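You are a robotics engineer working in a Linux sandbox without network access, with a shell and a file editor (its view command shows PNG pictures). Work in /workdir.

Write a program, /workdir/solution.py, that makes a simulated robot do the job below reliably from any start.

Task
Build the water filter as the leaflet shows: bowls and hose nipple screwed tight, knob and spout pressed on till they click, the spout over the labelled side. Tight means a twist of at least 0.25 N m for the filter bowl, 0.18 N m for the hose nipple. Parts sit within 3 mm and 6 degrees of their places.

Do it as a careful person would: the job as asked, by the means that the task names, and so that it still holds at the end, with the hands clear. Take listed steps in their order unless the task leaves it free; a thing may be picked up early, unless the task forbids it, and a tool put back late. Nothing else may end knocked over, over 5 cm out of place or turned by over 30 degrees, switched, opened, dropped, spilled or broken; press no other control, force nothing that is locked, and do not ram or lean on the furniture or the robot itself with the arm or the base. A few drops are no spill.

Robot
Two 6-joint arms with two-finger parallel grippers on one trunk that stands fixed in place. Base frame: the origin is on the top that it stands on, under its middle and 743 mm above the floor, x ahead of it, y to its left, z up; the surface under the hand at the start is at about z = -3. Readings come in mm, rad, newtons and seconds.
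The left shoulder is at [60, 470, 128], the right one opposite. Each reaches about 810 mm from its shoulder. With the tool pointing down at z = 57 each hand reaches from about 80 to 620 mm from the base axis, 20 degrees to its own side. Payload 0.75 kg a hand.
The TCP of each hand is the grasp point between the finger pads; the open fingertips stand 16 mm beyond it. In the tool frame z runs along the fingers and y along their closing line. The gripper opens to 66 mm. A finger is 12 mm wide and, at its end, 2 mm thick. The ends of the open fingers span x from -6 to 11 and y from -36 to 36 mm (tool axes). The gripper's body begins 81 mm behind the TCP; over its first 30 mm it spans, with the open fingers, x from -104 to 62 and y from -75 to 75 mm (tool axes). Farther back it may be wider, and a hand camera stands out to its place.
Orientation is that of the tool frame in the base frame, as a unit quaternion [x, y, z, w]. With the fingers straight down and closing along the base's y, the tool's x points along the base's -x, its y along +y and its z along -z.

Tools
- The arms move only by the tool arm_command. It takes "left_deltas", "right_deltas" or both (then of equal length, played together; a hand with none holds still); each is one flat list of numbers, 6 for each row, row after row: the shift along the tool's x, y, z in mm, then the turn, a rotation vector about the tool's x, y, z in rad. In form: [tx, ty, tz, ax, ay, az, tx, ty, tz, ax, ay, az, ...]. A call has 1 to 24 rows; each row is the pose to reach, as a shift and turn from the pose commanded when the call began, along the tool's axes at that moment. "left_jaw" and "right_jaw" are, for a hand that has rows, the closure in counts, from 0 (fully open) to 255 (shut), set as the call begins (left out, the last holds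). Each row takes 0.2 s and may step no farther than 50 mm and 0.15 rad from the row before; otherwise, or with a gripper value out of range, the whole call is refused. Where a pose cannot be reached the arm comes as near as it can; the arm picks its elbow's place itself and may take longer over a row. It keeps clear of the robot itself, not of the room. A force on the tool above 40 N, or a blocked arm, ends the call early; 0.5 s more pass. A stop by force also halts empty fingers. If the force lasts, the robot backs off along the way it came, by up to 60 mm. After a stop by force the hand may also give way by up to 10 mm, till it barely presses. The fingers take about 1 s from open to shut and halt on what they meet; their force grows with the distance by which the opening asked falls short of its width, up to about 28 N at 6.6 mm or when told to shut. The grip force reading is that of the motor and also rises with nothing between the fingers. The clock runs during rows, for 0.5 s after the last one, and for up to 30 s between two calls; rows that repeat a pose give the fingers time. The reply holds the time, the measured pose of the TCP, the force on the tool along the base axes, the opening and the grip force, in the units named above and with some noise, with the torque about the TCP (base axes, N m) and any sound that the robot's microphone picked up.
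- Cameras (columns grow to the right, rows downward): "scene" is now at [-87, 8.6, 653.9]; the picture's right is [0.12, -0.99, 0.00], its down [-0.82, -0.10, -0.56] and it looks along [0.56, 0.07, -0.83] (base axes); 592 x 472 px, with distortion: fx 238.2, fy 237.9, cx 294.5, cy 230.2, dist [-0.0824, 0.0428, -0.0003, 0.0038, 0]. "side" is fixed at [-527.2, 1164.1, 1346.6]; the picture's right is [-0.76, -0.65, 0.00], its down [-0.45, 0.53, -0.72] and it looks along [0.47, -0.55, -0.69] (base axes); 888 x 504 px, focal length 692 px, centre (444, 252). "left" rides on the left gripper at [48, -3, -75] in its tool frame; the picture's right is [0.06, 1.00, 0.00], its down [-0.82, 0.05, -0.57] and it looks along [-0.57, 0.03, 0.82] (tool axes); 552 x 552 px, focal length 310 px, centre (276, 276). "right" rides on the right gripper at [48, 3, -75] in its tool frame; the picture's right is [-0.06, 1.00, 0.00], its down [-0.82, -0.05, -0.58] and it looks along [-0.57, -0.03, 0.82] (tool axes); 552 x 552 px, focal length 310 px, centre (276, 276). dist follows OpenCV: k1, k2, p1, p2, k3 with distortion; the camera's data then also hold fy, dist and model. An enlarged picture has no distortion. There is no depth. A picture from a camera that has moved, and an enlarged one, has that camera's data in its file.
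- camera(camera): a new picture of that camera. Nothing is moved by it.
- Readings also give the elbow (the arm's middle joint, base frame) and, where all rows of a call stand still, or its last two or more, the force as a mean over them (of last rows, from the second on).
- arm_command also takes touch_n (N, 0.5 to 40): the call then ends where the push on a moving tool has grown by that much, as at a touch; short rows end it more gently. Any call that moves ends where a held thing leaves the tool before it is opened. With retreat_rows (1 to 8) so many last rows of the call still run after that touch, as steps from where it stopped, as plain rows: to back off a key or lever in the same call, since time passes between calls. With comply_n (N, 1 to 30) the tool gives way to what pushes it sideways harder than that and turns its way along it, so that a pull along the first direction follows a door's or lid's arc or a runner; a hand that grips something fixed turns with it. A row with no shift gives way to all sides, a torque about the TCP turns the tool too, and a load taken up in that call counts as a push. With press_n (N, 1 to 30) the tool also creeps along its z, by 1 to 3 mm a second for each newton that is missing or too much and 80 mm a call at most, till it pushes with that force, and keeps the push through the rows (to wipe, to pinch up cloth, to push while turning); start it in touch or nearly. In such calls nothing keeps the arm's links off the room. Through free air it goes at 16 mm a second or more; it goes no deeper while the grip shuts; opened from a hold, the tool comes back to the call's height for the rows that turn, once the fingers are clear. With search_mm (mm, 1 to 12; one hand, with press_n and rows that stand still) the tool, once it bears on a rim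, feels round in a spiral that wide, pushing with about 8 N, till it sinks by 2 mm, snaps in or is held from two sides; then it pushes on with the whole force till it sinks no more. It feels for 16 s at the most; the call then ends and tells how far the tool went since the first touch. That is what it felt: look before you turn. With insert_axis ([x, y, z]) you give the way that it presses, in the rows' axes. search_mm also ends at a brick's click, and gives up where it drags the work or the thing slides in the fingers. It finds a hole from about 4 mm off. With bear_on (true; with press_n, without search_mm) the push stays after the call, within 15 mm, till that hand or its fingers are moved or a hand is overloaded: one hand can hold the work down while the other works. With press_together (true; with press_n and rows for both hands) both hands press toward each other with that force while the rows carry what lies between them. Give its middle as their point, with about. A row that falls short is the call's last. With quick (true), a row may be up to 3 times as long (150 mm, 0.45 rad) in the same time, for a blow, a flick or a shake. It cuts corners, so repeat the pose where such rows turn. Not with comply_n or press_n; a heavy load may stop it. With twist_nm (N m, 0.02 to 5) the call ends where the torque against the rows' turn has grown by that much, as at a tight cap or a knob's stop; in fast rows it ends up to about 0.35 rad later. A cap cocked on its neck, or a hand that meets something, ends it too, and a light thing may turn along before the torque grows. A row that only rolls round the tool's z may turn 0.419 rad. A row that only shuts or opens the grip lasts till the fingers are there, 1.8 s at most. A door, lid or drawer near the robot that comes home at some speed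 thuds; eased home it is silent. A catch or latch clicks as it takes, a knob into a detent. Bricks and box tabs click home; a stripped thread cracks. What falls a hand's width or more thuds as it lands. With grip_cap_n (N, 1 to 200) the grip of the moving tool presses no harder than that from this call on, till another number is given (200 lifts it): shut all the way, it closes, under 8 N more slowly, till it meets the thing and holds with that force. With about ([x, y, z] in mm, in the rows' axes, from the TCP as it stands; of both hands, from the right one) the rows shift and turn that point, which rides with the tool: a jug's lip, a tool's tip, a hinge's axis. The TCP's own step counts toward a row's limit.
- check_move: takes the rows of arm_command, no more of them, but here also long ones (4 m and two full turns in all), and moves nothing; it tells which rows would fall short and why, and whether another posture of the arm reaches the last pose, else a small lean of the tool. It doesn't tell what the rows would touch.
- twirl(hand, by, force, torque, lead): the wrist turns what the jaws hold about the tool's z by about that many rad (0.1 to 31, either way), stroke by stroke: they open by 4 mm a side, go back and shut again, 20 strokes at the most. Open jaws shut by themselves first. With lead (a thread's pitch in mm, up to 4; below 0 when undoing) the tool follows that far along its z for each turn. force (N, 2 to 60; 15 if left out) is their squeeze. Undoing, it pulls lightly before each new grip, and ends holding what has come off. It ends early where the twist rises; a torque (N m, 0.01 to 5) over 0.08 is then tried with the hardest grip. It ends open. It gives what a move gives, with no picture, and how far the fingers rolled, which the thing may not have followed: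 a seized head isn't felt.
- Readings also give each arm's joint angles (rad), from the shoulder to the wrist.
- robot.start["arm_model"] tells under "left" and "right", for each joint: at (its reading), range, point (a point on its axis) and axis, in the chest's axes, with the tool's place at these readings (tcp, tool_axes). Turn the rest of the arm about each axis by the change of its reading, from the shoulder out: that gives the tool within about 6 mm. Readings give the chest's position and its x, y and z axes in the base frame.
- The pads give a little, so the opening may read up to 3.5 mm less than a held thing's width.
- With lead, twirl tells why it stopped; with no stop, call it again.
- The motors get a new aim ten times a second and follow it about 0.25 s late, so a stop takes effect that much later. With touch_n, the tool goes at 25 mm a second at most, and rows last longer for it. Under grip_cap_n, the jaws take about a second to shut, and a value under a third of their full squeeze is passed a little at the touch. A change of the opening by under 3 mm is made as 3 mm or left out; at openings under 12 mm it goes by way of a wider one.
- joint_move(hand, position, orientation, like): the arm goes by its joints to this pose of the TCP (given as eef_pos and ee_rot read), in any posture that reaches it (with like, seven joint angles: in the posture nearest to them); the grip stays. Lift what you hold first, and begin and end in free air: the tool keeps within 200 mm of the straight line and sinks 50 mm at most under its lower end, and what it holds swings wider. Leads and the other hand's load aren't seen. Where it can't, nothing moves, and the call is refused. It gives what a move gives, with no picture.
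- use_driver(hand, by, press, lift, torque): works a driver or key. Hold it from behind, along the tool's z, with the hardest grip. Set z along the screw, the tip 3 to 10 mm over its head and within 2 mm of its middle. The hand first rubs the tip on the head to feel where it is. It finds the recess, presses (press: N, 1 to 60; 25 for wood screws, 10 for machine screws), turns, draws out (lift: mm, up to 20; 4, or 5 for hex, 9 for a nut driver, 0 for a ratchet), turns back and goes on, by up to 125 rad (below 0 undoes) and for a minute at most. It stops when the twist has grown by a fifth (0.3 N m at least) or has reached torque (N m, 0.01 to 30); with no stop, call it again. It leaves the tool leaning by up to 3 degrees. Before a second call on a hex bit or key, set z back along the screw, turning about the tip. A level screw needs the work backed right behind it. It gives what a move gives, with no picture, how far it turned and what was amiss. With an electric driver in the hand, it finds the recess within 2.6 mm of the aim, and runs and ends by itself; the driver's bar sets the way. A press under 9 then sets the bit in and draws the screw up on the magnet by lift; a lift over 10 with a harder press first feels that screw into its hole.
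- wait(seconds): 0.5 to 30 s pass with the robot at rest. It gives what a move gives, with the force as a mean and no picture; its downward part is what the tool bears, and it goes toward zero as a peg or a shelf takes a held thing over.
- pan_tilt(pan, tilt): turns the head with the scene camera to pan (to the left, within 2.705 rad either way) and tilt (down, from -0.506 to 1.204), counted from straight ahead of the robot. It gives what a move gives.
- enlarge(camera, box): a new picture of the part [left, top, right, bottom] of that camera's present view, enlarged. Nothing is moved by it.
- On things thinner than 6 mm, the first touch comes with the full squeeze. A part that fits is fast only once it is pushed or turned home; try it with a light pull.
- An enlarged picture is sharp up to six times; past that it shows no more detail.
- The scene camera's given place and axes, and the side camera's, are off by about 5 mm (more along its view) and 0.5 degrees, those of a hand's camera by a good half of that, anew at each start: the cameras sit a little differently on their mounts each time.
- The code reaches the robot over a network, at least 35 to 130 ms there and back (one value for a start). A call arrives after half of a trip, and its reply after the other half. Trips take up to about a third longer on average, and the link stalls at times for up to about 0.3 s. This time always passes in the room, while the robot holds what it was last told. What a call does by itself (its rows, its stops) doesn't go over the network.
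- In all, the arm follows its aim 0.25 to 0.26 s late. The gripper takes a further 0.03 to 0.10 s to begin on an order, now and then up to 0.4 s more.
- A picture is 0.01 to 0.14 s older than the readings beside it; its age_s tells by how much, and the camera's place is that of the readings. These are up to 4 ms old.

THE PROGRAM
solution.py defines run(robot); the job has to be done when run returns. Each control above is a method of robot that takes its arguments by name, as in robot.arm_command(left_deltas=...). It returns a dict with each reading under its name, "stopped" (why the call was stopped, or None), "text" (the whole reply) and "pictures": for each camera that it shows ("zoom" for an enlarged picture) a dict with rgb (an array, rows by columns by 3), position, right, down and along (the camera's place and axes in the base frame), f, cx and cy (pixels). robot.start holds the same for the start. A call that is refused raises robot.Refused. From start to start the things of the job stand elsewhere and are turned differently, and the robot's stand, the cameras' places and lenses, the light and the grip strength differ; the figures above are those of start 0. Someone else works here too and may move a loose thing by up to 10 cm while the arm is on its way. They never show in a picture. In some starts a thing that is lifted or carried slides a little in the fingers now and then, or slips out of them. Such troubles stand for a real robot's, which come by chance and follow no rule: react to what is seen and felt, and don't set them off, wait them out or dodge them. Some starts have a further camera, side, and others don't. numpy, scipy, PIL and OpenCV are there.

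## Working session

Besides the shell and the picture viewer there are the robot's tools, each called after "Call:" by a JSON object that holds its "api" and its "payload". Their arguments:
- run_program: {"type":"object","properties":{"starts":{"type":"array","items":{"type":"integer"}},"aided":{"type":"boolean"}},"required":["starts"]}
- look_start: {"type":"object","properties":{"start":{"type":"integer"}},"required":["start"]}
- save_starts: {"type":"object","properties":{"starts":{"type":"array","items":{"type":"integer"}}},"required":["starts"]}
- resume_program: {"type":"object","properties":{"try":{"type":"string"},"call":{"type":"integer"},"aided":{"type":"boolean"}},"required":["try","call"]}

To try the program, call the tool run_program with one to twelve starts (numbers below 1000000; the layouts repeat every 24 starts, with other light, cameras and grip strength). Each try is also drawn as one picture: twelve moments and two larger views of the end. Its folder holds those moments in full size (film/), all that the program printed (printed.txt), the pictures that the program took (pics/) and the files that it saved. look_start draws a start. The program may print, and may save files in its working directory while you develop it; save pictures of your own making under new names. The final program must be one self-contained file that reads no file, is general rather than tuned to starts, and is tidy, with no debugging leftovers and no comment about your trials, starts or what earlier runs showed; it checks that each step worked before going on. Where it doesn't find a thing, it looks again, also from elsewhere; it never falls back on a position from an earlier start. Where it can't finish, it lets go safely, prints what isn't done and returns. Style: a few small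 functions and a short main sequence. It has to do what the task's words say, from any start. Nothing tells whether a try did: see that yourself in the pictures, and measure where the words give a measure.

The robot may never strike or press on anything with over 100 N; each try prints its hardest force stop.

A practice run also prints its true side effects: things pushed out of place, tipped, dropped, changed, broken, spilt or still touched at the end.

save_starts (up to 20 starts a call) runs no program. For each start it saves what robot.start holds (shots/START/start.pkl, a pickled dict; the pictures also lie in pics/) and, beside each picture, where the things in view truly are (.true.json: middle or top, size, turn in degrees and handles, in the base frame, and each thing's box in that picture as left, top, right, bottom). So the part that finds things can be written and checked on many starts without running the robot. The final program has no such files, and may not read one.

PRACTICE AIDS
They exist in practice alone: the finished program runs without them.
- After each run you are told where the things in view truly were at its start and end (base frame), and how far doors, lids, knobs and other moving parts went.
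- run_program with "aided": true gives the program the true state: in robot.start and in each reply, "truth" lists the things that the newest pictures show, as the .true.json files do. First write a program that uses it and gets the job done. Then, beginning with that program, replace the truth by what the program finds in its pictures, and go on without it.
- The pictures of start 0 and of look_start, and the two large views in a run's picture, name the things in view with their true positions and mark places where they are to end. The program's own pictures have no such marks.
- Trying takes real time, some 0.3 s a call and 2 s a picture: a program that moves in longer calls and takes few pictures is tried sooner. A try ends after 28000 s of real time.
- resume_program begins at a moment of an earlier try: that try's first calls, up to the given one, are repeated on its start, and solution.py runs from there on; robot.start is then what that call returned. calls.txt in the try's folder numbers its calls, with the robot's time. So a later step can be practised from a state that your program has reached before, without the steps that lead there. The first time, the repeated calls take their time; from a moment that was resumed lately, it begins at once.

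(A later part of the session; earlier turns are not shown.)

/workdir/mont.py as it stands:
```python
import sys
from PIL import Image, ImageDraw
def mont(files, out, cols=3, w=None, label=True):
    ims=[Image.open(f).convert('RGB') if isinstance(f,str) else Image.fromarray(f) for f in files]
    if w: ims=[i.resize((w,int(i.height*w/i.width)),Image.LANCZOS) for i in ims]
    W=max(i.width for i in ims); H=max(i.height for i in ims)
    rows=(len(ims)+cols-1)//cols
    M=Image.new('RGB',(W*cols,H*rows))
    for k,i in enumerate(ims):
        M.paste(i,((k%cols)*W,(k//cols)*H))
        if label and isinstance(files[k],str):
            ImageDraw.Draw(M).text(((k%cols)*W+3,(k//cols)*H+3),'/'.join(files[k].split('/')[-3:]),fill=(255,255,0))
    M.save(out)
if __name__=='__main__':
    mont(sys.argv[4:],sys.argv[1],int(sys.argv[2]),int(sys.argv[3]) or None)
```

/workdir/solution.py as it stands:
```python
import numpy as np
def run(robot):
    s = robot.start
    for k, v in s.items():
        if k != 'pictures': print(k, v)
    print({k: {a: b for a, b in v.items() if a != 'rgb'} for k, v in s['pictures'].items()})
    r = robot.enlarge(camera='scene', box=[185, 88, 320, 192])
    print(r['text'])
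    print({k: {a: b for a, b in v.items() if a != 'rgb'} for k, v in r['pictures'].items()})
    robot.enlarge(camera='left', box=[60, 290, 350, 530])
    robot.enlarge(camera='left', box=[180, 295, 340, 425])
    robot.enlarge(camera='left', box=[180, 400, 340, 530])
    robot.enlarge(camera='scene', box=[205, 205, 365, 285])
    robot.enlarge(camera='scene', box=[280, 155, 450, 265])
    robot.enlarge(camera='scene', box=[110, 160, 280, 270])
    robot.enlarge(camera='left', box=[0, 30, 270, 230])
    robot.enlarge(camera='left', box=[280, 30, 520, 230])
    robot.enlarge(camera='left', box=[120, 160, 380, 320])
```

View /workdir/tmp/a.png

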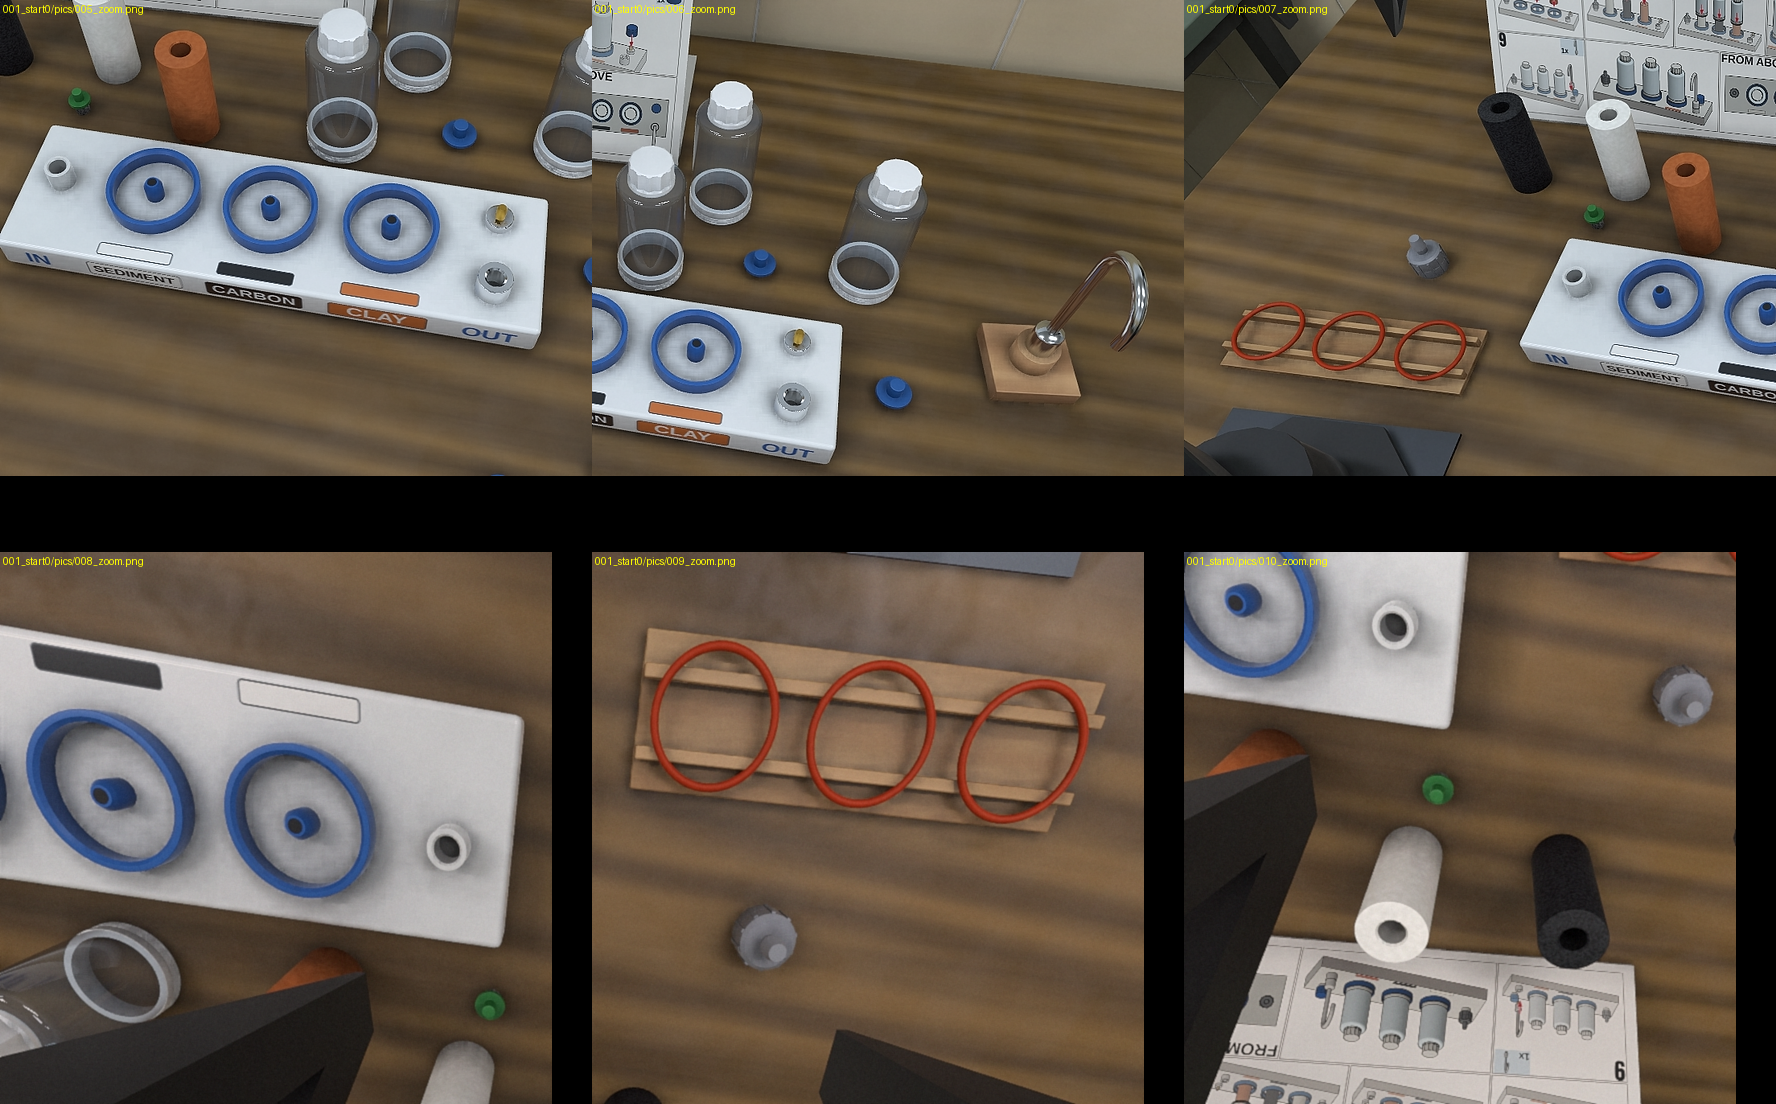

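View /workdir/tmp/b.png

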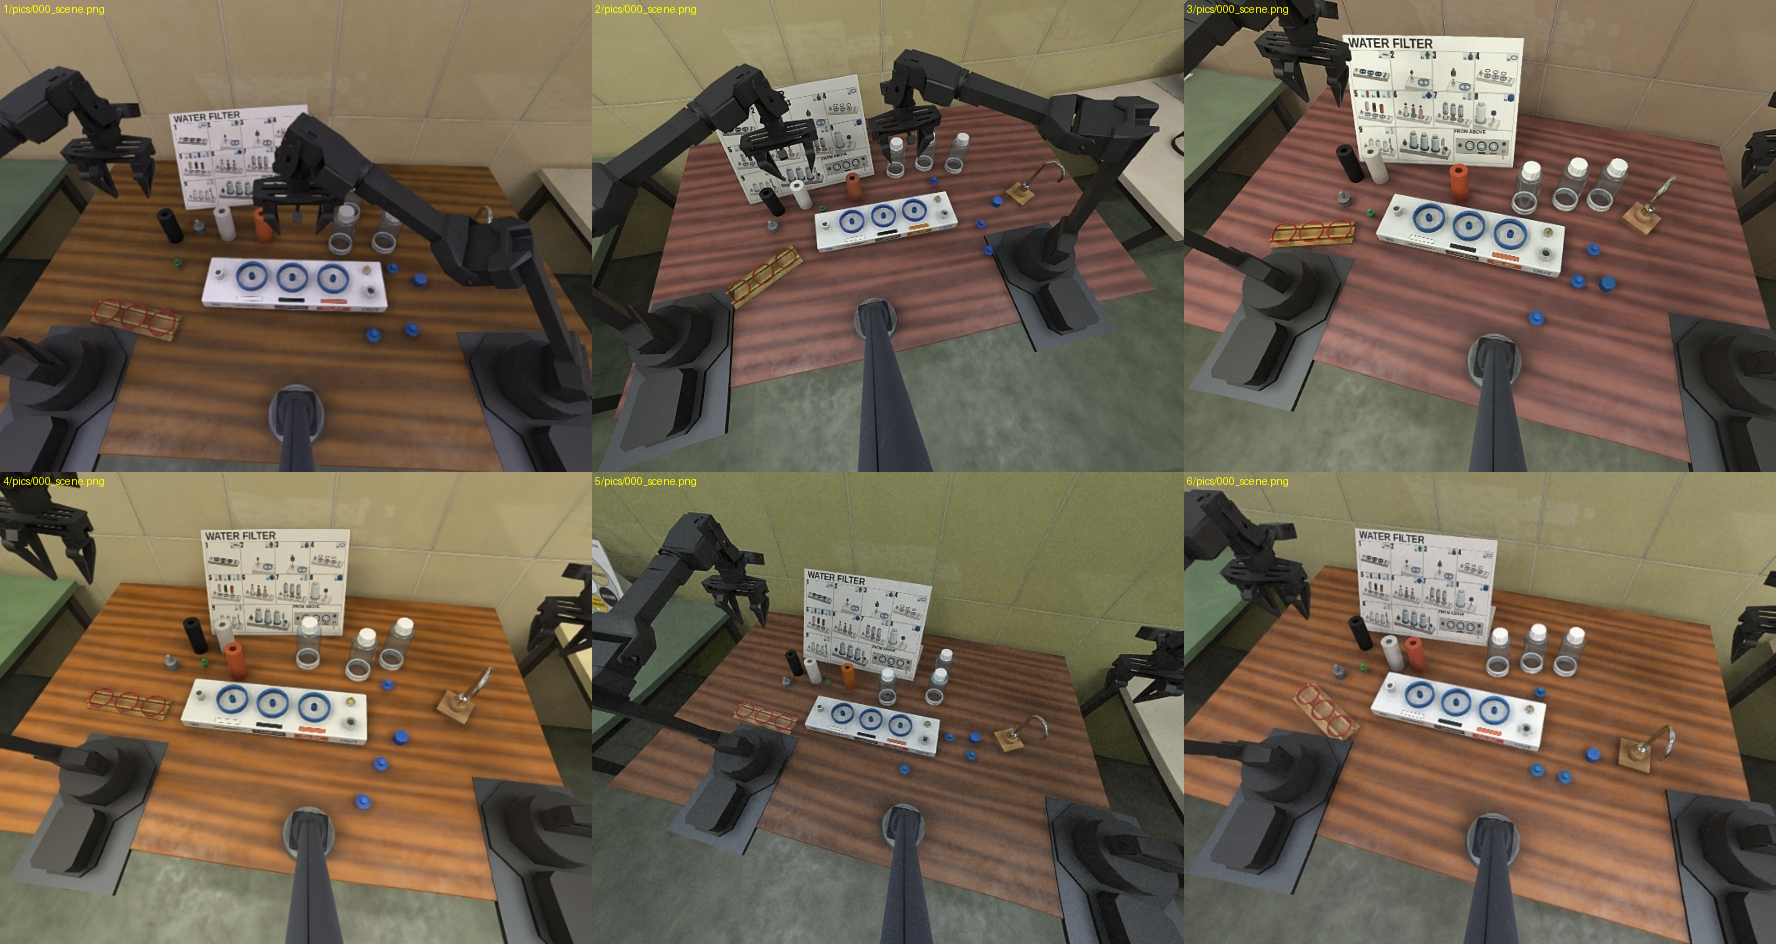

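```bash
cd /workdir; python3 - <<'EOF'
import json,glob,pickle,numpy as np
for s in range(12):
    th={}
    for f in glob.glob(f'shots/{s}/pics/*.true.json'):
        for t in json.load(open(f))['things']:
            th[(t['name'],tuple(t['centre']))]=t
    d=pickle.load(open(f'shots/{s}/start.pkl','rb'))
    print('==',s,list(d['pictures']),np.round(d['pictures']['scene']['position']),d['pictures']['scene']['f'],d['head pan, tilt'],d['left_eef_pos'],d['right_eef_pos'],d['chest position'])
    names=sorted(set(k[0] for k in th))
    for n in names:
        L=[t for k,t in th.items() if k[0]==n]
        print('  ',n.split()[0][:4]+n.split()[-1][:4],[int(x) for x in L[0]['size']],int(L[0]['foot_top_z'][0]),' '.join(f"({t['centre'][0]:.0f},{t['centre'][1]:.0f}"+(f",T{t['tilt']}" if t['tilt'] else '')+(f",y{t['yaw']:.0f}" if 'spout' in n else '')+")" for t in L),end=';')
    print()
EOF
python3 mont.py tmp/b.png 3 0 shots/{7,8,9,10,11}/pics/000_scene.png
```

```text
== 0 ['scene', 'right', 'left', 'side'] [-87.   9. 654.] 238.2 [0.117, 0.97] [292.8, 346.5, 356.9] [394.4, -470.3, 202.0] [-0.1, 0.1, 127.9]
   carbcart [45, 45, 106] -3 (475,401);   claycart [45, 45, 106] -3 (412,197);   endplug [32, 32, 27] -3 (95,-93) (423,-52) (290,-177);   filtbowl [66, 66, 149] -3 (416,57) (510,-7) (425,-155);   filtspou [26, 83, 178] 17 (307,-303,T2,y-87);   filtknob [32, 32, 23] -3 (119,-180);   hosenipp [32, 32, 47] -3 (345,463);   inlesiev [21, 21, 29] -3 (418,310);   rubbseal [65, 65, 4] 14 (242,575) (241,495) (239,414);   sedicart [45, 45, 106] -3 (477,290);
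== 1 ['scene', 'right', 'left', 'side'] [-81.   0. 661.] 296.0 [0.003, 0.881] [335.3, 323.9, 278.4] [287.2, -6.3, 230.6] [-0.0, 0.2, 127.9]
   carbcart [43, 43, 102] -1 (434,345);   claycart [43, 43, 102] -1 (438,90);   endplug [31, 31, 25] -1 (158,-170) (171,-258) (332,-246);   filtbowl [63, 63, 143] -1 (411,-118) (531,-156) (416,-238);   filtspou [24, 80, 170] 17 (378,-430,T2,y-102);   filtknob [31, 31, 22] -1 (298,-308);   hosenipp [31, 31, 45] -1 (461,280);   inlesiev [20, 20, 27] -1 (339,311);   rubbseal [62, 62, 4] 14 (204,449) (190,378) (176,307);   sedicart [43, 43, 102] -1 (445,196);
== 2 ['scene', 'right', 'left', 'side'] [-96. -14. 646.] 248.4 [-0.22, 1.079] [334.4, 111.7, 221.4] [323.1, -139.7, 221.3] [0.1, -0.0, 128.1]
   carbcart [41, 41, 98] -8 (396,238);   claycart [41, 41, 98] -8 (393,-13);   endplug [29, 29, 24] -8 (119,-352) (204,-365) (395,-277);   filtbowl [61, 61, 137] -8 (471,-164) (481,-270) (448,-369);   filtspou [23, 77, 164] 10 (257,-550,T2,y-65);   filtknob [29, 29, 22] -8 (270,-449);   hosenipp [29, 29, 43] -8 (332,251);   inlesiev [19, 19, 26] -8 (364,96);   rubbseal [60, 60, 4] 7 (151,343) (185,279) (219,215);   sedicart [41, 41, 98] -8 (403,149);
== 3 ['scene', 'right', 'left', 'side'] [-91.  13. 651.] 301.4 [0.183, 1.016] [370.4, 406.8, 294.5] [394.3, -471.3, 201.7] [0.0, -0.2, 127.8]
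   carbcart [44, 44, 104] -1 (415,459);   claycart [44, 44, 104] -1 (398,150);   endplug [31, 31, 26] -1 (103,-75) (203,-160) (291,-197);   filtbowl [64, 64, 146] -1 (400,-20) (432,-125) (447,-216);   filtspou [25, 81, 174] 18 (381,-302,T2,y-127);   filtknob [31, 31, 23] -1 (208,-226);   hosenipp [31, 31, 46] -1 (322,449);   inlesiev [20, 20, 28] -1 (295,365);   rubbseal [63, 63, 4] 16 (196,560) (213,492) (230,423);   sedicart [44, 44, 104] -1 (423,387);
== 4 ['scene', 'right', 'left', 'side'] [-90.   9. 651.] 292.8 [0.129, 1.009] [325.7, 473.7, 353.0] [394.7, -469.5, 202.4] [-0.0, -0.1, 128.1]
   carbcart [45, 45, 107] -2 (480,373);   claycart [45, 45, 107] -2 (398,233);   endplug [32, 32, 27] -2 (81,-110) (172,-151) (401,-176);   filtbowl [66, 66, 150] -2 (469,46) (445,-96) (495,-191);   filtspou [26, 84, 179] 18 (322,-333,T2,y-121);   filtknob [32, 32, 24] -2 (245,-200);   hosenipp [32, 32, 47] -2 (405,434);   inlesiev [21, 21, 29] -2 (416,338);   rubbseal [65, 65, 4] 14 (266,589) (262,510) (258,432);   sedicart [45, 45, 107] -2 (481,284);
== 5 ['scene', 'right', 'left', 'side'] [-87.  18. 656.] 237.0 [0.243, 0.949] [333.4, 490.5, 294.1] [394.5, -468.9, 202.0] [0.1, -0.1, 128.1]
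   carbcart [40, 40, 96] -3 (421,491);   claycart [40, 40, 96] -3 (408,276);   endplug [29, 29, 24] -3 (149,26) (236,-157) (281,-88);   filtbowl [60, 60, 135] -3 (384,133) (425,-22) (516,-32);   filtspou [23, 75, 161] 14 (289,-279,T2,y-62);   filtknob [29, 29, 21] -3 (296,-163);   hosenipp [29, 29, 42] -3 (354,501);   inlesiev [19, 19, 26] -3 (394,356);   rubbseal [59, 59, 4] 13 (208,581) (205,506) (201,431);   sedicart [40, 40, 96] -3 (404,409);
== 6 ['scene', 'right', 'left', 'side'] [-90.  12. 652.] 307.5 [0.164, 1.002] [325.2, 475.4, 249.9] [394.0, -470.3, 201.5] [0.0, 0.1, 128.0]
   carbcart [41, 41, 99] -6 (473,444);   claycart [41, 41, 99] -6 (418,265);   endplug [30, 30, 25] -6 (160,-139) (166,-77) (378,-71);   filtbowl [61, 61, 138] -6 (447,48) (476,-43) (480,-135);   filtspou [24, 77, 165] 12 (208,-292,T2,y-100);   filtknob [30, 30, 22] -6 (222,-201);   hosenipp [30, 30, 43] -6 (355,474);   inlesiev [19, 19, 27] -6 (382,413);   rubbseal [60, 60, 4] 10 (269,526) (233,465) (196,405);   sedicart [41, 41, 99] -6 (414,328);
== 7 ['scene', 'right', 'left', 'side'] [-81.  12. 662.] 288.2 [0.154, 0.866] [305.0, 349.4, 290.4] [394.6, -469.5, 202.0] [0.1, -0.0, 128.0]
   carbcart [42, 42, 100] -8 (488,339);   claycart [42, 42, 100] -8 (423,253);   endplug [30, 30, 25] -8 (161,-63) (397,-83) (344,-166);   filtbowl [62, 62, 140] -8 (477,96) (477,-33) (457,-176);   filtspou [24, 78, 167] 10 (324,-317,T2,y-60);   filtknob [30, 30, 22] -8 (366,-219);   hosenipp [30, 30, 44] -8 (372,434);   inlesiev [20, 20, 27] -8 (345,357);   rubbseal [61, 61, 4] 7 (269,560) (262,486) (255,411);   sedicart [42, 42, 100] -8 (412,349);
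== 8 ['scene', 'right', 'left', 'side'] [-93.  12. 648.] 323.4 [0.178, 1.049] [281.9, 392.5, 273.0] [394.6, -470.8, 201.9] [-0.1, -0.1, 128.0]
   carbcart [40, 40, 96] -3 (372,500);   claycart [40, 40, 96] -3 (377,285);   endplug [29, 29, 24] -3 (106,-34) (388,-105) (295,-89);   filtbowl [59, 59, 134] -3 (381,123) (458,6) (472,-117);   filtspou [23, 75, 160] 14 (218,-289,T2,y-58);   filtknob [29, 29, 21] -3 (364,-214);   hosenipp [29, 29, 42] -3 (317,498);   inlesiev [19, 19, 26] -3 (325,451);   rubbseal [58, 58, 4] 14 (223,563) (230,487) (237,411);   sedicart [40, 40, 96] -3 (378,427);
== 9 ['scene', 'right', 'left', 'side'] [-85.  -3. 655.] 325.6 [-0.04, 0.951] [315.2, 160.2, 223.7] [281.8, -52.8, 245.8] [0.1, -0.0, 128.0]
   carbcart [41, 41, 97] -6 (360,293);   claycart [41, 41, 97] -6 (416,67);   endplug [29, 29, 24] -6 (140,-262) (199,-242) (382,-284);   filtbowl [60, 60, 136] -6 (404,-142) (460,-254) (484,-333);   filtspou [23, 76, 163] 12 (448,-445,T2,y-101);   filtknob [29, 29, 21] -6 (131,-368);   hosenipp [29, 29, 43] -6 (289,333);   inlesiev [19, 19, 26] -6 (337,183);   rubbseal [59, 59, 4] 10 (192,372) (167,308) (143,243);   sedicart [41, 41, 97] -6 (417,161);
== 10 ['scene', 'right', 'left', 'side'] [-98.   6. 642.] 253.8 [0.096, 1.14] [319.5, 457.0, 324.0] [394.4, -469.3, 202.2] [0.2, -0.0, 128.1]
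   carbcart [44, 44, 105] -6 (488,393);   claycart [44, 44, 105] -6 (437,245);   endplug [32, 32, 26] -6 (143,-60) (275,-188) (378,-194);   filtbowl [65, 65, 148] -6 (433,74) (422,-112) (461,-222);   filtspou [25, 83, 176] 13 (397,-374,T2,y-78);   filtknob [32, 32, 23] -6 (139,-149);   hosenipp [32, 32, 46] -6 (355,467);   inlesiev [21, 21, 28] -6 (356,365);   rubbseal [64, 64, 4] 9 (273,530) (258,454) (244,379);   sedicart [44, 44, 105] -6 (433,330);
== 11 ['scene', 'right', 'left', 'side'] [-94.  15. 648.] 299.2 [0.225, 1.056] [323.3, 469.9, 320.4] [394.7, -469.9, 202.2] [-0.1, -0.0, 128.0]
   carbcart [41, 41, 97] -6 (357,505);   claycart [41, 41, 97] -6 (402,334);   endplug [29, 29, 24] -6 (117,-36) (305,-81) (221,-116);   filtbowl [60, 60, 136] -6 (400,125) (524,44) (520,-123);   filtspou [23, 76, 162] 11 (192,-279,T2,y-57);   filtknob [29, 29, 21] -6 (297,-188);   hosenipp [29, 29, 43] -6 (284,488);   inlesiev [19, 19, 26] -6 (344,444);   rubbseal [59, 59, 4] 9 (198,626) (197,547) (197,468);   sedicart [41, 41, 97] -6 (381,399);
```

View /workdir/tmp/b.png

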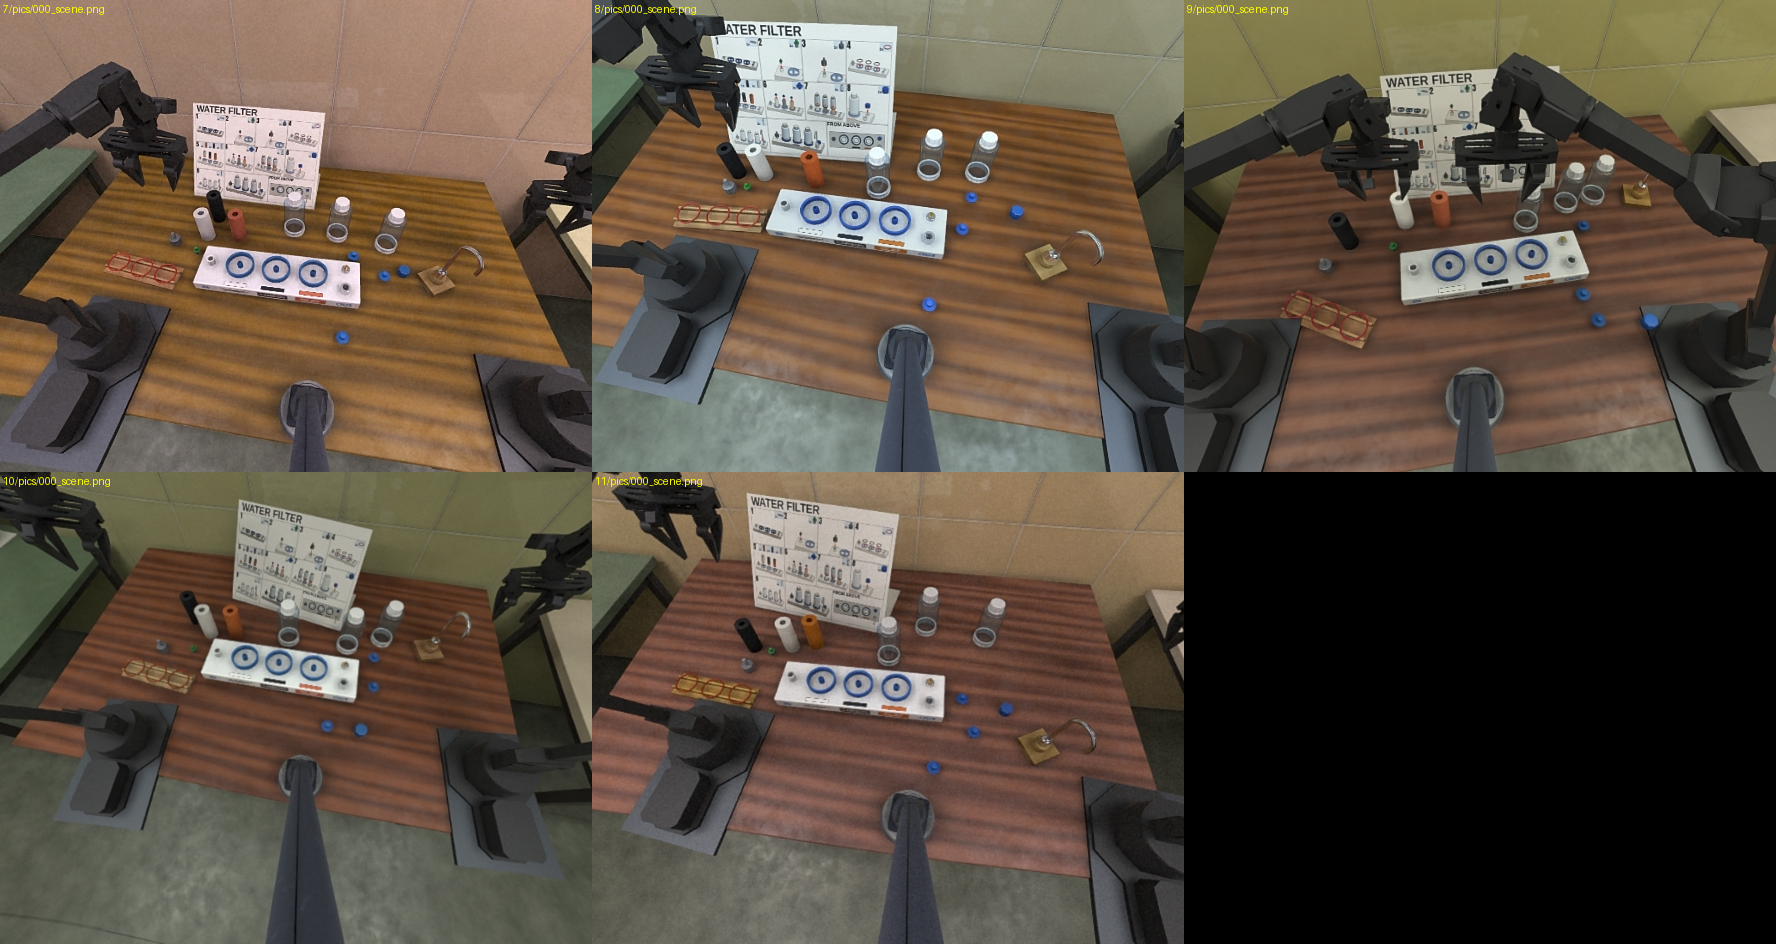

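```bash
cd /workdir; mkdir -p dev; cat > dev/base.py <<'EOF'
import pickle, time
import numpy as np
import cv2
from scipy.spatial.transform import Rotation as Rot
np.set_printoptions(precision=2, suppress=True, linewidth=200)
SIGN = {'left': -1.0, 'right': 1.0}
LO = np.array([-3.054, -1.815, 0.035, -3.054, -1.832, -3.054])
HI = np.array([3.054, 1.221, 3.106, 3.054, 2.199, 3.054])
def rx(a):
    c, s = np.cos(a), np.sin(a); return np.array([[1, 0, 0], [0, c, -s], [0, s, c]])
def ry(a):
    c, s = np.cos(a), np.sin(a); return np.array([[c, 0, s], [0, 1, 0], [-s, 0, c]])
def rz(a):
    c, s = np.cos(a), np.sin(a); return np.array([[c, -s, 0], [s, c, 0], [0, 0, 1]])
def pose(R, p):
    T = np.eye(4); T[:3, :3] = R; T[:3, 3] = p; return T
def inv(T):
    return pose(T[:3, :3].T, -T[:3, :3].T @ T[:3, 3])
def vec(T):
    return np.r_[T[:3, 3], Rot.from_matrix(T[:3, :3]).as_rotvec()]
def unvec(v):
    return pose(Rot.from_rotvec(v[3:6]).as_matrix(), v[:3])
def fk(hand, q):
    s = SIGN[hand]
    R = rz(s * q[0]) @ ry(q[1])
    p = np.array([60, -470 * s, 128.0]) + R @ [59.55, 0, 300]
    R = R @ ry(q[2])
    p = p + R[:, 2] * 300
    R = R @ rz(s * q[3]) @ ry(q[4]) @ rz(s * q[5])
    return pose(R, p + R[:, 2] * 199.7)
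def ik(hand, T):
    s = SIGN[hand]
    w = T[:3, 3] - T[:3, 2] * 199.7 - [60, -470 * s, 128.0]
    yaw = np.arctan2(w[1], w[0]); r = np.hypot(w[0], w[1]); d = np.hypot(r, w[2])
    L = np.hypot(59.55, 300); off = np.arctan2(59.55, 300)
    c = (d * d - L * L - 300 ** 2) / (2 * L * 300)
    if abs(c) > 1: return None
    bend = np.arccos(c)
    q1 = np.arctan2(r, w[2]) - np.arctan2(300 * np.sin(bend), L + 300 * np.cos(bend)) - off
    q2 = bend + off
    M = (rz(yaw) @ ry(q1 + q2)).T @ T[:3, :3]
    q = np.array([s * yaw, q1, q2, s * np.arctan2(M[1, 2], M[0, 2]), np.arccos(np.clip(M[2, 2], -1, 1)), s * np.arctan2(M[2, 1], -M[2, 0])])
    return q if np.all(q > LO) and np.all(q < HI) else None
def tool(hand, p, tilt=0.0, roll=0.0, lean=None):
    """tool leaning outward (from the shoulder) by tilt, rolled about its z"""
    s = SIGN[hand]
    yaw = np.arctan2(p[1] + 470 * s, p[0] - 60) if lean is None else lean
    return pose(rz(yaw) @ ry(np.pi - tilt) @ rz(roll), p)

class Bot:
    def __init__(self, robot):
        self.robot = robot; self.r = robot.start; self.log = []; self.n = 0
        self.cmd = {h: self.read(h) for h in SIGN}
        self.note('start', {}, robot.start)
    def note(self, name, kw, r):
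        d = {k: v for k, v in r.items() if k not in ('pictures',)}
        d['pictures'] = {k: {a: b for a, b in v.items() if a != 'rgb'} for k, v in r.get('pictures', {}).items()}
        self.log.append(dict(n=self.n, name=name, kw=kw, r=d, cmd={h: self.cmd[h].copy() for h in SIGN}, last={k: v for k, v in self.r.items() if k != 'pictures'}))
    def save(self):
        pickle.dump(self.log, open('log.pkl', 'wb'))
    def call(self, name, **kw):
        r = getattr(self.robot, name)(**kw); self.n += 1
        if 'left_eef_pos' in r: self.r = r
        self.note(name, kw, r)
        return r
    def read(self, h):
        return pose(Rot.from_quat(self.r[h + '_ee_rot']).as_matrix(), self.r[h + '_eef_pos'])
    def q(self, h):
        return np.array(self.r[h + '_joint angles'])[[0, 1, 3, 4, 5, 6]]
    def rows(self, h, poses, jaw=None, **kw):
        for i in range(0, len(poses), 24):
            part = poses[i:i + 24]
            d = np.concatenate([vec(inv(self.cmd[h]) @ T) for T in part])
            a = {h + '_deltas': [float(x) for x in d]}
            if jaw is not None: a[h + '_jaw'] = int(jaw)
            self.cmd[h] = part[-1]
            r = self.call('arm_command', **a, **kw)
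            if r['stopped']: print('STOPPED', self.n, r['stopped']); return r
        return r
    def line(self, h, T, step=30, turn=0.1, hold=0, **kw):
        A = self.cmd[h]; v = vec(inv(A) @ T)
        n = max(1, int(np.ceil(max(np.linalg.norm(v[:3]) / step, np.linalg.norm(v[3:]) / turn))))
        return self.rows(h, [A @ unvec(v * (i + 1) / n) for i in range(n)] + [T] * hold, **kw)
    def joint(self, h, T, step=35, turn=0.12, hold=0, **kw):
        a, b = ik(h, self.cmd[h]), ik(h, T)
        n = 1
        while True:
            P = [fk(h, a + (b - a) * i / n) for i in range(n + 1)]
            D = np.array([vec(inv(x) @ y) for x, y in zip(P, P[1:])])
            if np.linalg.norm(D[:, :3], axis=1).max() < step and np.linalg.norm(D[:, 3:], axis=1).max() < turn: break
            n += 1
        return self.rows(h, P[1:] + [T] * hold, **kw)
    def err(self, h):
        A, B = self.cmd[h], self.read(h)
        return np.r_[B[:3, 3] - A[:3, 3], np.degrees(Rot.from_matrix(B[:3, :3] @ A[:3, :3].T).as_rotvec())]
def run(robot):
    b = Bot(robot)
    try: main(b)
    finally: b.save()
EOF
cat > dev/e1.py <<'EOF'
def main(b):
    for h in SIGN: print(h, vec(inv(fk(h, b.q(h))) @ b.read(h)), ik(h, b.read(h)) - b.q(h))
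    r = b.joint('left', tool('left', [250, 620, 300]))
    print(r['text']); print(list(r['pictures']))
    r = b.joint('right', tool('right', [250, -620, 300]))
    r = b.call('camera', camera='scene'); print(r['text'], list(r))
    for box in ([205, 200, 305, 280], [265, 200, 365, 280], [280, 155, 380, 235], [180, 155, 280, 235], [110, 195, 210, 275], [360, 190, 460, 270], [310, 260, 410, 340]):
        b.call('enlarge', camera='scene', box=box)
    rng = np.random.default_rng(0)
    for h, pts in (('left', [(290, 290, 200), (290, 200, 200), (290, 110, 220), (270, 30, 220), (200, 200, 150), (180, 100, 120), (280, 250, 300), (290, 200, 120), (260, 110, 120), (200, 300, 150)]),
                   ('right', [(250, -100, 220), (270, 0, 220), (270, -60, 130), (150, -50, 150), (170, 30, 120), (250, -80, 300), (220, -200, 230), (200, 0, 200)])):
        for p in pts:
            for k in range(2):
                for tries in range(200):
                    T = tool(h, np.array(p, float), tilt=rng.uniform(-0.1, 0.6), roll=rng.uniform(-1.2, 1.2))
                    T[:3, :3] = Rot.from_rotvec(rng.normal(0, 0.1, 3)).as_matrix() @ T[:3, :3]
                    if ik(h, T) is None: continue
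                    if p[2] < 160 and T[0, 0] > -0.3 and False: continue
                    C = T @ pose(ry(-0.61), [48, 0, -75])
                    v = (inv(C) @ [290, 110, 30, 1])[:3]
                    if v[2] / np.linalg.norm(v) > 0.8: break
                else: continue
                r = b.joint(h, T, hold=2)
                print(b.n, h, p, 'err', b.err(h), 'dq', np.degrees(b.q(h) - ik(h, T)), 'F', r[h + '_force'], r['t'])
                b.call('camera', camera=h)
        b.joint(h, tool(h, [250, -SIGN[h] * 400, 330]))
        b.joint(h, tool(h, [250, -SIGN[h] * 620, 300]))
EOF
cat dev/base.py dev/e1.py > solution.py
```

```text
(no output)
```

Call:
{"api": "run_program", "payload": {"starts": [0], "aided": true}}

```text
start 0: the program ran to its end; ended at 117 s after 86 calls; force stops 0; side effects: none; picture: runs/003_start0/film.png
truly, at the start (base frame, mm): rubber seal middle [242.0, 575.0, 16.0], turned -91.0 degrees; sediment cartridge middle [477.0, 290.0, 50.0], turned -60.0 degrees; end plug middle [95.0, -93.0, 11.0], turned -56.0 degrees; rubber seal middle [241.0, 495.0, 16.0], turned -91.0 degrees; carbon cartridge middle [475.0, 401.0, 50.0], turned -105.0 degrees; end plug middle [423.0, -52.0, 11.0], turned -90.0 degrees; rubber seal middle [239.0, 414.0, 16.0], turned -91.0 degrees; clay cartridge middle [412.0, 197.0, 50.0], turned -95.0 degrees; end plug middle [290.0, -177.0, 11.0], turned -107.0 degrees; inlet sieve middle [418.0, 310.0, 12.0], turned -73.0 degrees; filter bowl middle [416.0, 57.0, 72.0], turned -60.0 degrees; filter bowl middle [510.0, -7.0, 72.0], turned -99.0 degrees; filter bowl middle [425.0, -155.0, 72.0], turned -55.0 degrees; hose nipple middle [345.0, 463.0, 21.0], turned -108.0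 degrees; filter tap knob middle [119.0, -180.0, 9.0], turned -65.0 degrees; filter spout middle [307.0, -303.0, 107.0], turned -87.0 degrees
truly, at the end (base frame, mm): rubber seal middle [242.0, 575.0, 16.0], turned -91.0 degrees; sediment cartridge middle [477.0, 290.0, 50.0], turned -60.0 degrees; end plug middle [95.0, -93.0, 11.0], turned -56.0 degrees; rubber seal middle [241.0, 495.0, 16.0], turned -91.0 degrees; carbon cartridge middle [475.0, 401.0, 50.0], turned -105.0 degrees; end plug middle [423.0, -52.0, 11.0], turned -90.0 degrees; rubber seal middle [239.0, 414.0, 16.0], turned -91.0 degrees; clay cartridge middle [412.0, 197.0, 50.0], turned -95.0 degrees; end plug middle [290.0, -177.0, 11.0], turned -107.0 degrees; inlet sieve middle [418.0, 310.0, 12.0], turned -73.0 degrees; filter bowl middle [416.0, 57.0, 72.0], turned -60.0 degrees; filter bowl middle [510.0, -7.0, 72.0], turned -99.0 degrees; filter bowl middle [425.0, -155.0, 72.0], turned -55.0 degrees; hose nipple middle [345.0, 463.0, 21.0], turned -108.0 degrees; filter tap knob middle [119.0, -180.0, 9.0], turned -65.0 degrees; filter spout middle [307.0, -303.0, 107.0], turned -87.0 degrees
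2  -7.5   1.22 -0.18 -0.07] dq [ 0.41  1.03 -0.14 -0.82 -0.04  0.59] F [4.4, -8.7, -1.0] 57.0
47 left (200, 300, 150) err [-2.2  -0.9   3.5   0.19 -0.23  0.03] dq [ 1.23 -0.4  -0.48 -0.89  0.77  1.58] F [1.7, -4.5, 2.6] 59.4
49 left (200, 300, 150) err [-0.1  -1.4   0.9   0.16 -0.45 -0.64] dq [ 0.59  0.16 -0.13 -0.43 -0.11  0.1 ] F [1.7, -4.2, 3.5] 61.9
53 right (250, -100, 220) err [ 1.1  -1.9  -7.3  -1.29 -0.27 -0.25] dq [ 0.24  0.52  0.6  -1.09 -0.05  0.46] F [-3.1, -6.4, -2.7] 72.3
55 right (250, -100, 220) err [-1.2   1.3  -6.1  -1.25 -0.18  0.16] dq [ 0.67  0.81 -0.02 -1.68  0.17  1.33] F [2.9, 7.8, 2.2] 75.1
57 right (270, 0, 220) err [ 1.   -3.   -8.1  -1.64 -0.71  0.01] dq [ 0.21  0.42  0.58 -1.3   0.25  0.11] F [-2.6, -10.0, -3.4] 79.0
59 right (270, 0, 220) err [-1.    1.   -6.   -1.51 -0.48 -0.11] dq [ 0.56  1.27 -1.29 -1.08  1.15  0.41] F [-8.7, -15.3, -7.3] 81.0
61 right (270, -60, 130) err [ 0.4  -0.9  -9.3  -1.45 -0.34  0.22] dq [ 0.23  1.08  0.1  -2.15 -0.03  1.33] F [4.9, 7.2, -1.4] 84.5
63 right (270, -60, 130) err [-0.5  -3.8  -4.5  -1.17 -0.9   0.76] dq [ 0.42 -0.09  0.89 -1.38 -0.2  -0.22] F [-5.8, -8.5, -2.8] 87.1
65 right (150, -50, 150) err [  0.2    0.1  -14.    -1.59  -0.93   0.38] dq [ 0.48  1.41  0.48 -1.24 -0.62  0.22] F [3.8, 9.6, -0.8] 89.0
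67 right (150, -50, 150) err [  4.     0.7  -11.1   -1.67  -0.62   0.31] dq [-0.13  1.7  -0.41 -0.8   0.15 -0.19] F [2.9, 10.5, 1.6] 91.6
69 right (170, 30, 120) err [ 0.3  -1.9  -9.9  -1.65 -0.7  -0.22] dq [ 0.37  0.99  0.15 -2.67  0.3   2.11] F [0.8, 6.4, 1.3] 95.1
71 right (170, 30, 120) err [ 3.7  -6.   -8.5  -1.36 -0.75  0.26] dq [-0.19  0.13  1.33 -1.08 -0.27 -0.21] F [-1.9, -11.3, -2.0] 97.3
73 right (250, -80, 300) err [ -1.8    1.3  -10.1   -1.55  -0.29   0.02] dq [ 0.7   0.6   0.92 -1.02 -0.17  0.5 ] F [2.7, 8.0, 2.1] 99.8
75 right (250, -80, 300) err [-0.8   4.   -7.5  -1.71 -0.55  0.62] dq [ 0.85  1.31 -0.42 -1.24  0.43 -0.05] F [3.0, 9.0, 5.7] 101.8
77 right (220, -200, 230) err [ 2.6   1.   -2.6  -1.1  -0.7   0.15] dq [ 0.45  0.82 -0.44 -1.16  0.21  0.42] F [3.8, 6.7, 2.8] 103.9
79 right (220, -200, 230) err [ 1.9  -0.2  -2.7  -1.07 -0.28 -0.74] dq [ 0.43  0.7  -0.2  -1.37  0.33  1.32] F [3.8, 5.0, 2.4] 106.3
81 right (200, 0, 200) err [ 0.7  -4.4  -6.8  -1.37 -0.65 -0.18] dq [ 0.24  0.05  1.13 -1.09  0.09  0.31] F [-2.2, -9.6, -4.1] 109.0
83 right (200, 0, 200) err [  2.5   -1.3  -11.4   -2.03  -0.27  -0.64] dq [ 0.14  1.24 -0.02 -1.43  0.67  0.98] F [2.7, 10.9, 1.2] 110.8
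```

```bash
cd /workdir; ls runs/002*; cat runs/002*/printed.txt | cut -c1-250
```

```text
ls: cannot access 'runs/002*': No such file or directory
cat: 'runs/002*/printed.txt': No such file or directory
```

```bash
cd /workdir; ls runs/003*; cat runs/003*/printed.txt | cut -c1-250 | head -64; cd runs/003_start0; ls pics | grep png | tr '\n' ' '
```

```text
calls.txt
film
film.png
log.pkl
pics
printed.txt
solution.py
left [-0.29  0.03  0.03 -0.   -0.   -0.  ] [ 0.  0. -0. -0. -0.  0.]
right [-0.09  0.1   0.2  -0.    0.    0.  ] [ 0.  0. -0.  0.  0.  0.]
t: 2.4
left_eef_pos: [253.7, 623.1, 295.8]
left_ee_rot: [-0.328, 0.945, -0.009, -0.004]
left_force: [4.6, 3.5, 4.4]
left_ft_torque: [-0.08, 0.08, 0.12]
left_opening: 66.0
left_gripper_force: 0.0
left_joint angles: [-0.679, -0.339, 0.0, 1.691, 0.014, 1.803, -0.009]
left_elbow: [25.9, 443.1, 431.3]
right_eef_pos: [394.3, -470.2, 202.0]
right_ee_rot: [0.002, 1.0, 0.0, -0.01]
right_force: [-3.2, 0.5, -2.0]
right_ft_torque: [-0.06, -0.06, -0.02]
right_opening: 66.0
right_gripper_force: 0.0
right_joint angles: [0.0, -0.066, 0.0, 1.735, 0.0, 1.492, 0.003]
right_elbow: [100.0, -470.1, 431.2]
left joints allow a turn about the tool's z of: [2.967, -2.967]
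chest position: [-0.1, 0.1, 127.9]
chest axes: [[1.0, 0.0, 0.0], [0.0, 1.0, 0.0], [0.0, 0.0, 1.0]]
head pan, tilt: [0.117, 0.97]
[]
taken ['stopped', 'text', 'taken', 'truth', 'pictures']
11 left (290, 290, 200) err [ 0.6  -0.7   0.3   0.11  0.28  0.33] dq [ 0.04  0.44 -0.41 -0.17  0.4   0.39] F [2.5, -2.7, 1.1] 9.3
13 left (290, 290, 200) err [-3.1  -0.3  -1.3   0.21 -0.26 -0.15] dq [ 0.65 -0.39  0.66 -0.41 -0.31  0.58] F [-5.4, 2.4, -3.3] 11.6
15 left (290, 200, 200) err [ 0.1   2.1  -0.2   0.24 -0.09 -0.23] dq [-0.11 -0.15  0.25 -0.32  0.09 -0.34] F [-4.1, 5.6, -4.0] 15.2
17 left (290, 200, 200) err [ 2.9   0.5  -3.    0.64  0.25  0.37] dq [-0.25  0.69 -0.29 -0.35  0.27  0.22] F [5.4, -5.8, 3.3] 20.1
19 left (290, 110, 220) err [ 1.    1.9  -2.2   0.65 -0.25 -0.02] dq [ 0.1   0.06  0.26 -0.63  0.13 -0.05] F [-3.8, 7.8, -3.2] 23.3
21 left (290, 110, 220) err [ 3.9  -0.9  -5.6   1.05  0.18 -0.  ] dq [-0.2   1.27 -0.62 -0.33  0.48 -0.22] F [4.9, -6.4, 2.1] 25.0
23 left (270, 30, 220) err [-0.1  -1.4  -0.7   0.79 -0.16  0.22] dq [ 0.32  0.82 -1.23 -0.49  1.11  0.1 ] F [-3.6, 12.4, -4.1] 26.6
25 left (270, 30, 220) err [-3.7  -2.3  -1.8   0.87 -0.23 -0.35] dq [ 0.7   0.74 -0.77 -0.54  0.78  0.11] F [-3.3, 6.0, -1.6] 28.1
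27 left (200, 200, 150) err [ 0.   -1.4  -2.1   0.52 -0.22  0.21] dq [ 0.58  0.78 -0.21 -1.    0.09  1.1 ] F [0.8, -6.6, 1.1] 30.7
29 left (200, 200, 150) err [-0.2  -1.2  -1.2   0.74 -0.55 -0.81] dq [ 0.56  0.51 -0.27 -0.74  0.13 -0.07] F [1.6, -5.1, 0.6] 33.4
31 left (180, 100, 120) err [ 1.4   3.7  -0.9   0.67 -0.45  0.42] dq [-0.14 -0.26  0.45 -0.57  0.17  0.5 ] F [-2.3, 7.7, -1.3] 35.2
33 left (180, 100, 120) err [-0.5  -1.   -3.6   1.25 -0.19 -0.48] dq [ 0.39  0.93 -0.68 -0.9   0.74  0.44] F [2.2, -7.6, 0.0] 36.9
35 left (280, 250, 300) err [-1.8  -1.5  -8.6   0.58  0.45 -0.31] dq [ 0.59  0.13  1.29 -0.28 -0.67  0.19] F [0.1, -1.5, -3.8] 41.1
37 left (280, 250, 300) err [-0.4   1.9  -0.9   0.22 -0.08 -0.07] dq [-0.05 -0.25  0.5  -0.14 -0.09 -0.12] F [-2.8, 6.5, -3.6] 44.8
39 left (290, 200, 120) err [-1.2  -2.5   4.   -0.18 -0.63 -0.04] dq [ 0.58 -0.31 -0.43 -0.24  0.37  0.57] F [0.3, -1.4, 2.4] 47.0
41 left (290, 200, 120) err [-0.6  -2.3  -2.    0.62  0.26 -0.27] dq [ 0.55  0.78 -0.53 -0.41  0.46  0.38] F [4.2, -7.2, 0.4] 49.5
43 left (260, 110, 120) err [ 1.1   2.7  -1.4   0.31  0.    0.15] dq [-0.17 -0.03  0.47 -0.19 -0.09 -0.06] F [-3.8, 9.1, -1.5] 53.7
45 left (260, 110, 120) err [ 0.   -0.2  -7.5   1.22 -0.18 -0.07] dq [ 0.41  1.03 -0.14 -0.82 -0.04  0.59] F [4.4, -8.7, -1.0] 57.0
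47 left (200, 300, 150) err [-2.2  -0.9   3.5   0.19 -0.23  0.03] dq [ 1.23 -0.4  -0.48 -0.89  0.77  1.58] F [1.7, -4.5, 2.6] 59.4
49 left (200, 300, 150) err [-0.1  -1.4   0.9   0.16 -0.45 -0.64] dq [ 0.59  0.16 -0.13 -0.43 -0.11  0.1 ] F [1.7, -4.2, 3.5] 61.9
53 right (250, -100, 220) err [ 1.1  -1.9  -7.3  -1.29 -0.27 -0.25] dq [ 0.24  0.52  0.6  -1.09 -0.05  0.46] F [-3.1, -6.4, -2.7] 72.3
55 right (250, -100, 220) err [-1.2   1.3  -6.1  -1.25 -0.18  0.16] dq [ 0.67  0.81 -0.02 -1.68  0.17  1.33] F [2.9, 7.8, 2.2] 75.1
57 right (270, 0, 220) err [ 1.   -3.   -8.1  -1.64 -0.71  0.01] dq [ 0.21  0.42  0.58 -1.3   0.25  0.11] F [-2.6, -10.0, -3.4] 79.0
59 right (270, 0, 220) err [-1.    1.   -6.   -1.51 -0.48 -0.11] dq [ 0.56  1.27 -1.29 -1.08  1.15  0.41] F [-8.7, -15.3, -7.3] 81.0
61 right (270, -60, 130) err [ 0.4  -0.9  -9.3  -1.45 -0.34  0.22] dq [ 0.23  1.08  0.1  -2.15 -0.03  1.33] F [4.9, 7.2, -1.4] 84.5
63 right (270, -60, 130) err [-0.5  -3.8  -4.5  -1.17 -0.9   0.76] dq [ 0.42 -0.09  0.89 -1.38 -0.2  -0.22] F [-5.8, -8.5, -2.8] 87.1
65 right (150, -50, 150) err [  0.2    0.1  -14.    -1.59  -0.93   0.38] dq [ 0.48  1.41  0.48 -1.24 -0.62  0.22] F [3.8, 9.6, -0.8] 89.0
67 right (150, -50, 150) err [  4.     0.7  -11.1   -1.67  -0.62   0.31] dq [-0.13  1.7  -0.41 -0.8   0.15 -0.19] F [2.9, 10.5, 1.6] 91.6
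69 right (170, 30, 120) err [ 0.3  -1.9  -9.9  -1.65 -0.7  -0.22] dq [ 0.37  0.99  0.15 -2.67  0.3   2.11] F [0.8, 6.4, 1.3] 95.1
71 right (170, 30, 120) err [ 3.7  -6.   -8.5  -1.36 -0.75  0.26] dq [-0.19  0.13  1.33 -1.08 -0.27 -0.21] F [-1.9, -11.3, -2.0] 97.3
73 right (250, -80, 300) err [ -1.8    1.3  -10.1   -1.55  -0.29   0.02] dq [ 0.7   0.6   0.92 -1.02 -0.17  0.5 ] F [2.7, 8.0, 2.1] 99.8
75 right (250, -80, 300) err [-0.8   4.   -7.5  -1.71 -0.55  0.62] dq [ 0.85  1.31 -0.42 -1.24  0.43 -0.05] F [3.0, 9.0, 5.7] 101.8
77 right (220, -200, 230) err [ 2.6   1.   -2.6  -1.1  -0.7   0.15] dq [ 0.45  0.82 -0.44 -1.16  0.21  0.42] F [3.8, 6.7, 2.8] 103.9
79 right (220, -200, 230) err [ 1.9  -0.2  -2.7  -1.07 -0.28 -0.74] dq [ 0.43  0.7  -0.2  -1.37  0.33  1.32] F [3.8, 5.0, 2.4] 106.3
81 right (200, 0, 200) err [ 0.7  -4.4  -6.8  -1.37 -0.65 -0.18] dq [ 0.24  0.05  1.13 -1.09  0.09  0.31] F [-2.2, -9.6, -4.1] 109.0
83 right (200, 0, 200) err [  2.5   -1.3  -11.4   -2.03  -0.27  -0.64] dq [ 0.14  1.24 -0.02 -1.43  0.67  0.98] F [2.7, 10.9, 1.2] 110.8
000_left.png 000_right.png 000_scene.png 000_side.png 003_scene.png 004_zoom.png 005_zoom.png 006_zoom.png 007_zoom.png 008_zoom.png 009_zoom.png 010_zoom.png 012_left.png 015_left.png 017_left.png 020_left.png 022_left.png 024_left.png 027_left.png 029_left.png 031_left.png 034_left.png 036_left.png 038_left.png 041_left.png 043_left.png 046_left.png 048_left.png 051_left.png 053_left.png 056_left.png 058_left.png 064_right.png 066_right.png 069_right.png 071_right.png 074_right.png 076_right.png 078_right.png 081_right.png 083_right.png 086_right.png 088_right.png 090_right.png 093_right.png 095_right.png 097_right.png 100_right.png 
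```

```bash
cd /workdir; python3 mont.py tmp/a.png 4 460 runs/003_start0/pics/{012,017,022,027,041,046,051,053}_left.png runs/003_start0/pics/{064,069,074,078}_right.png; python3 mont.py tmp/b.png 3 0 runs/003_start0/pics/{004,005,006,007,009,010}_zoom.png; cat runs/003_start0/calls.txt | head -24
```

```text
1 2.4 s arm_command
2 4.6 s arm_command
3 4.6 s camera
4 4.7 s enlarge
5 4.8 s enlarge
6 4.8 s enlarge
7 4.9 s enlarge
8 5.0 s enlarge
9 5.1 s enlarge
10 5.1 s enlarge
11 9.3 s arm_command
12 9.4 s camera
13 11.6 s arm_command
14 11.6 s camera
15 15.2 s arm_command
16 15.3 s camera
17 20.1 s arm_command
18 20.1 s camera
19 23.3 s arm_command
20 23.4 s camera
21 25.0 s arm_command
22 25.1 s camera
23 26.6 s arm_command
24 26.7 s camera
```

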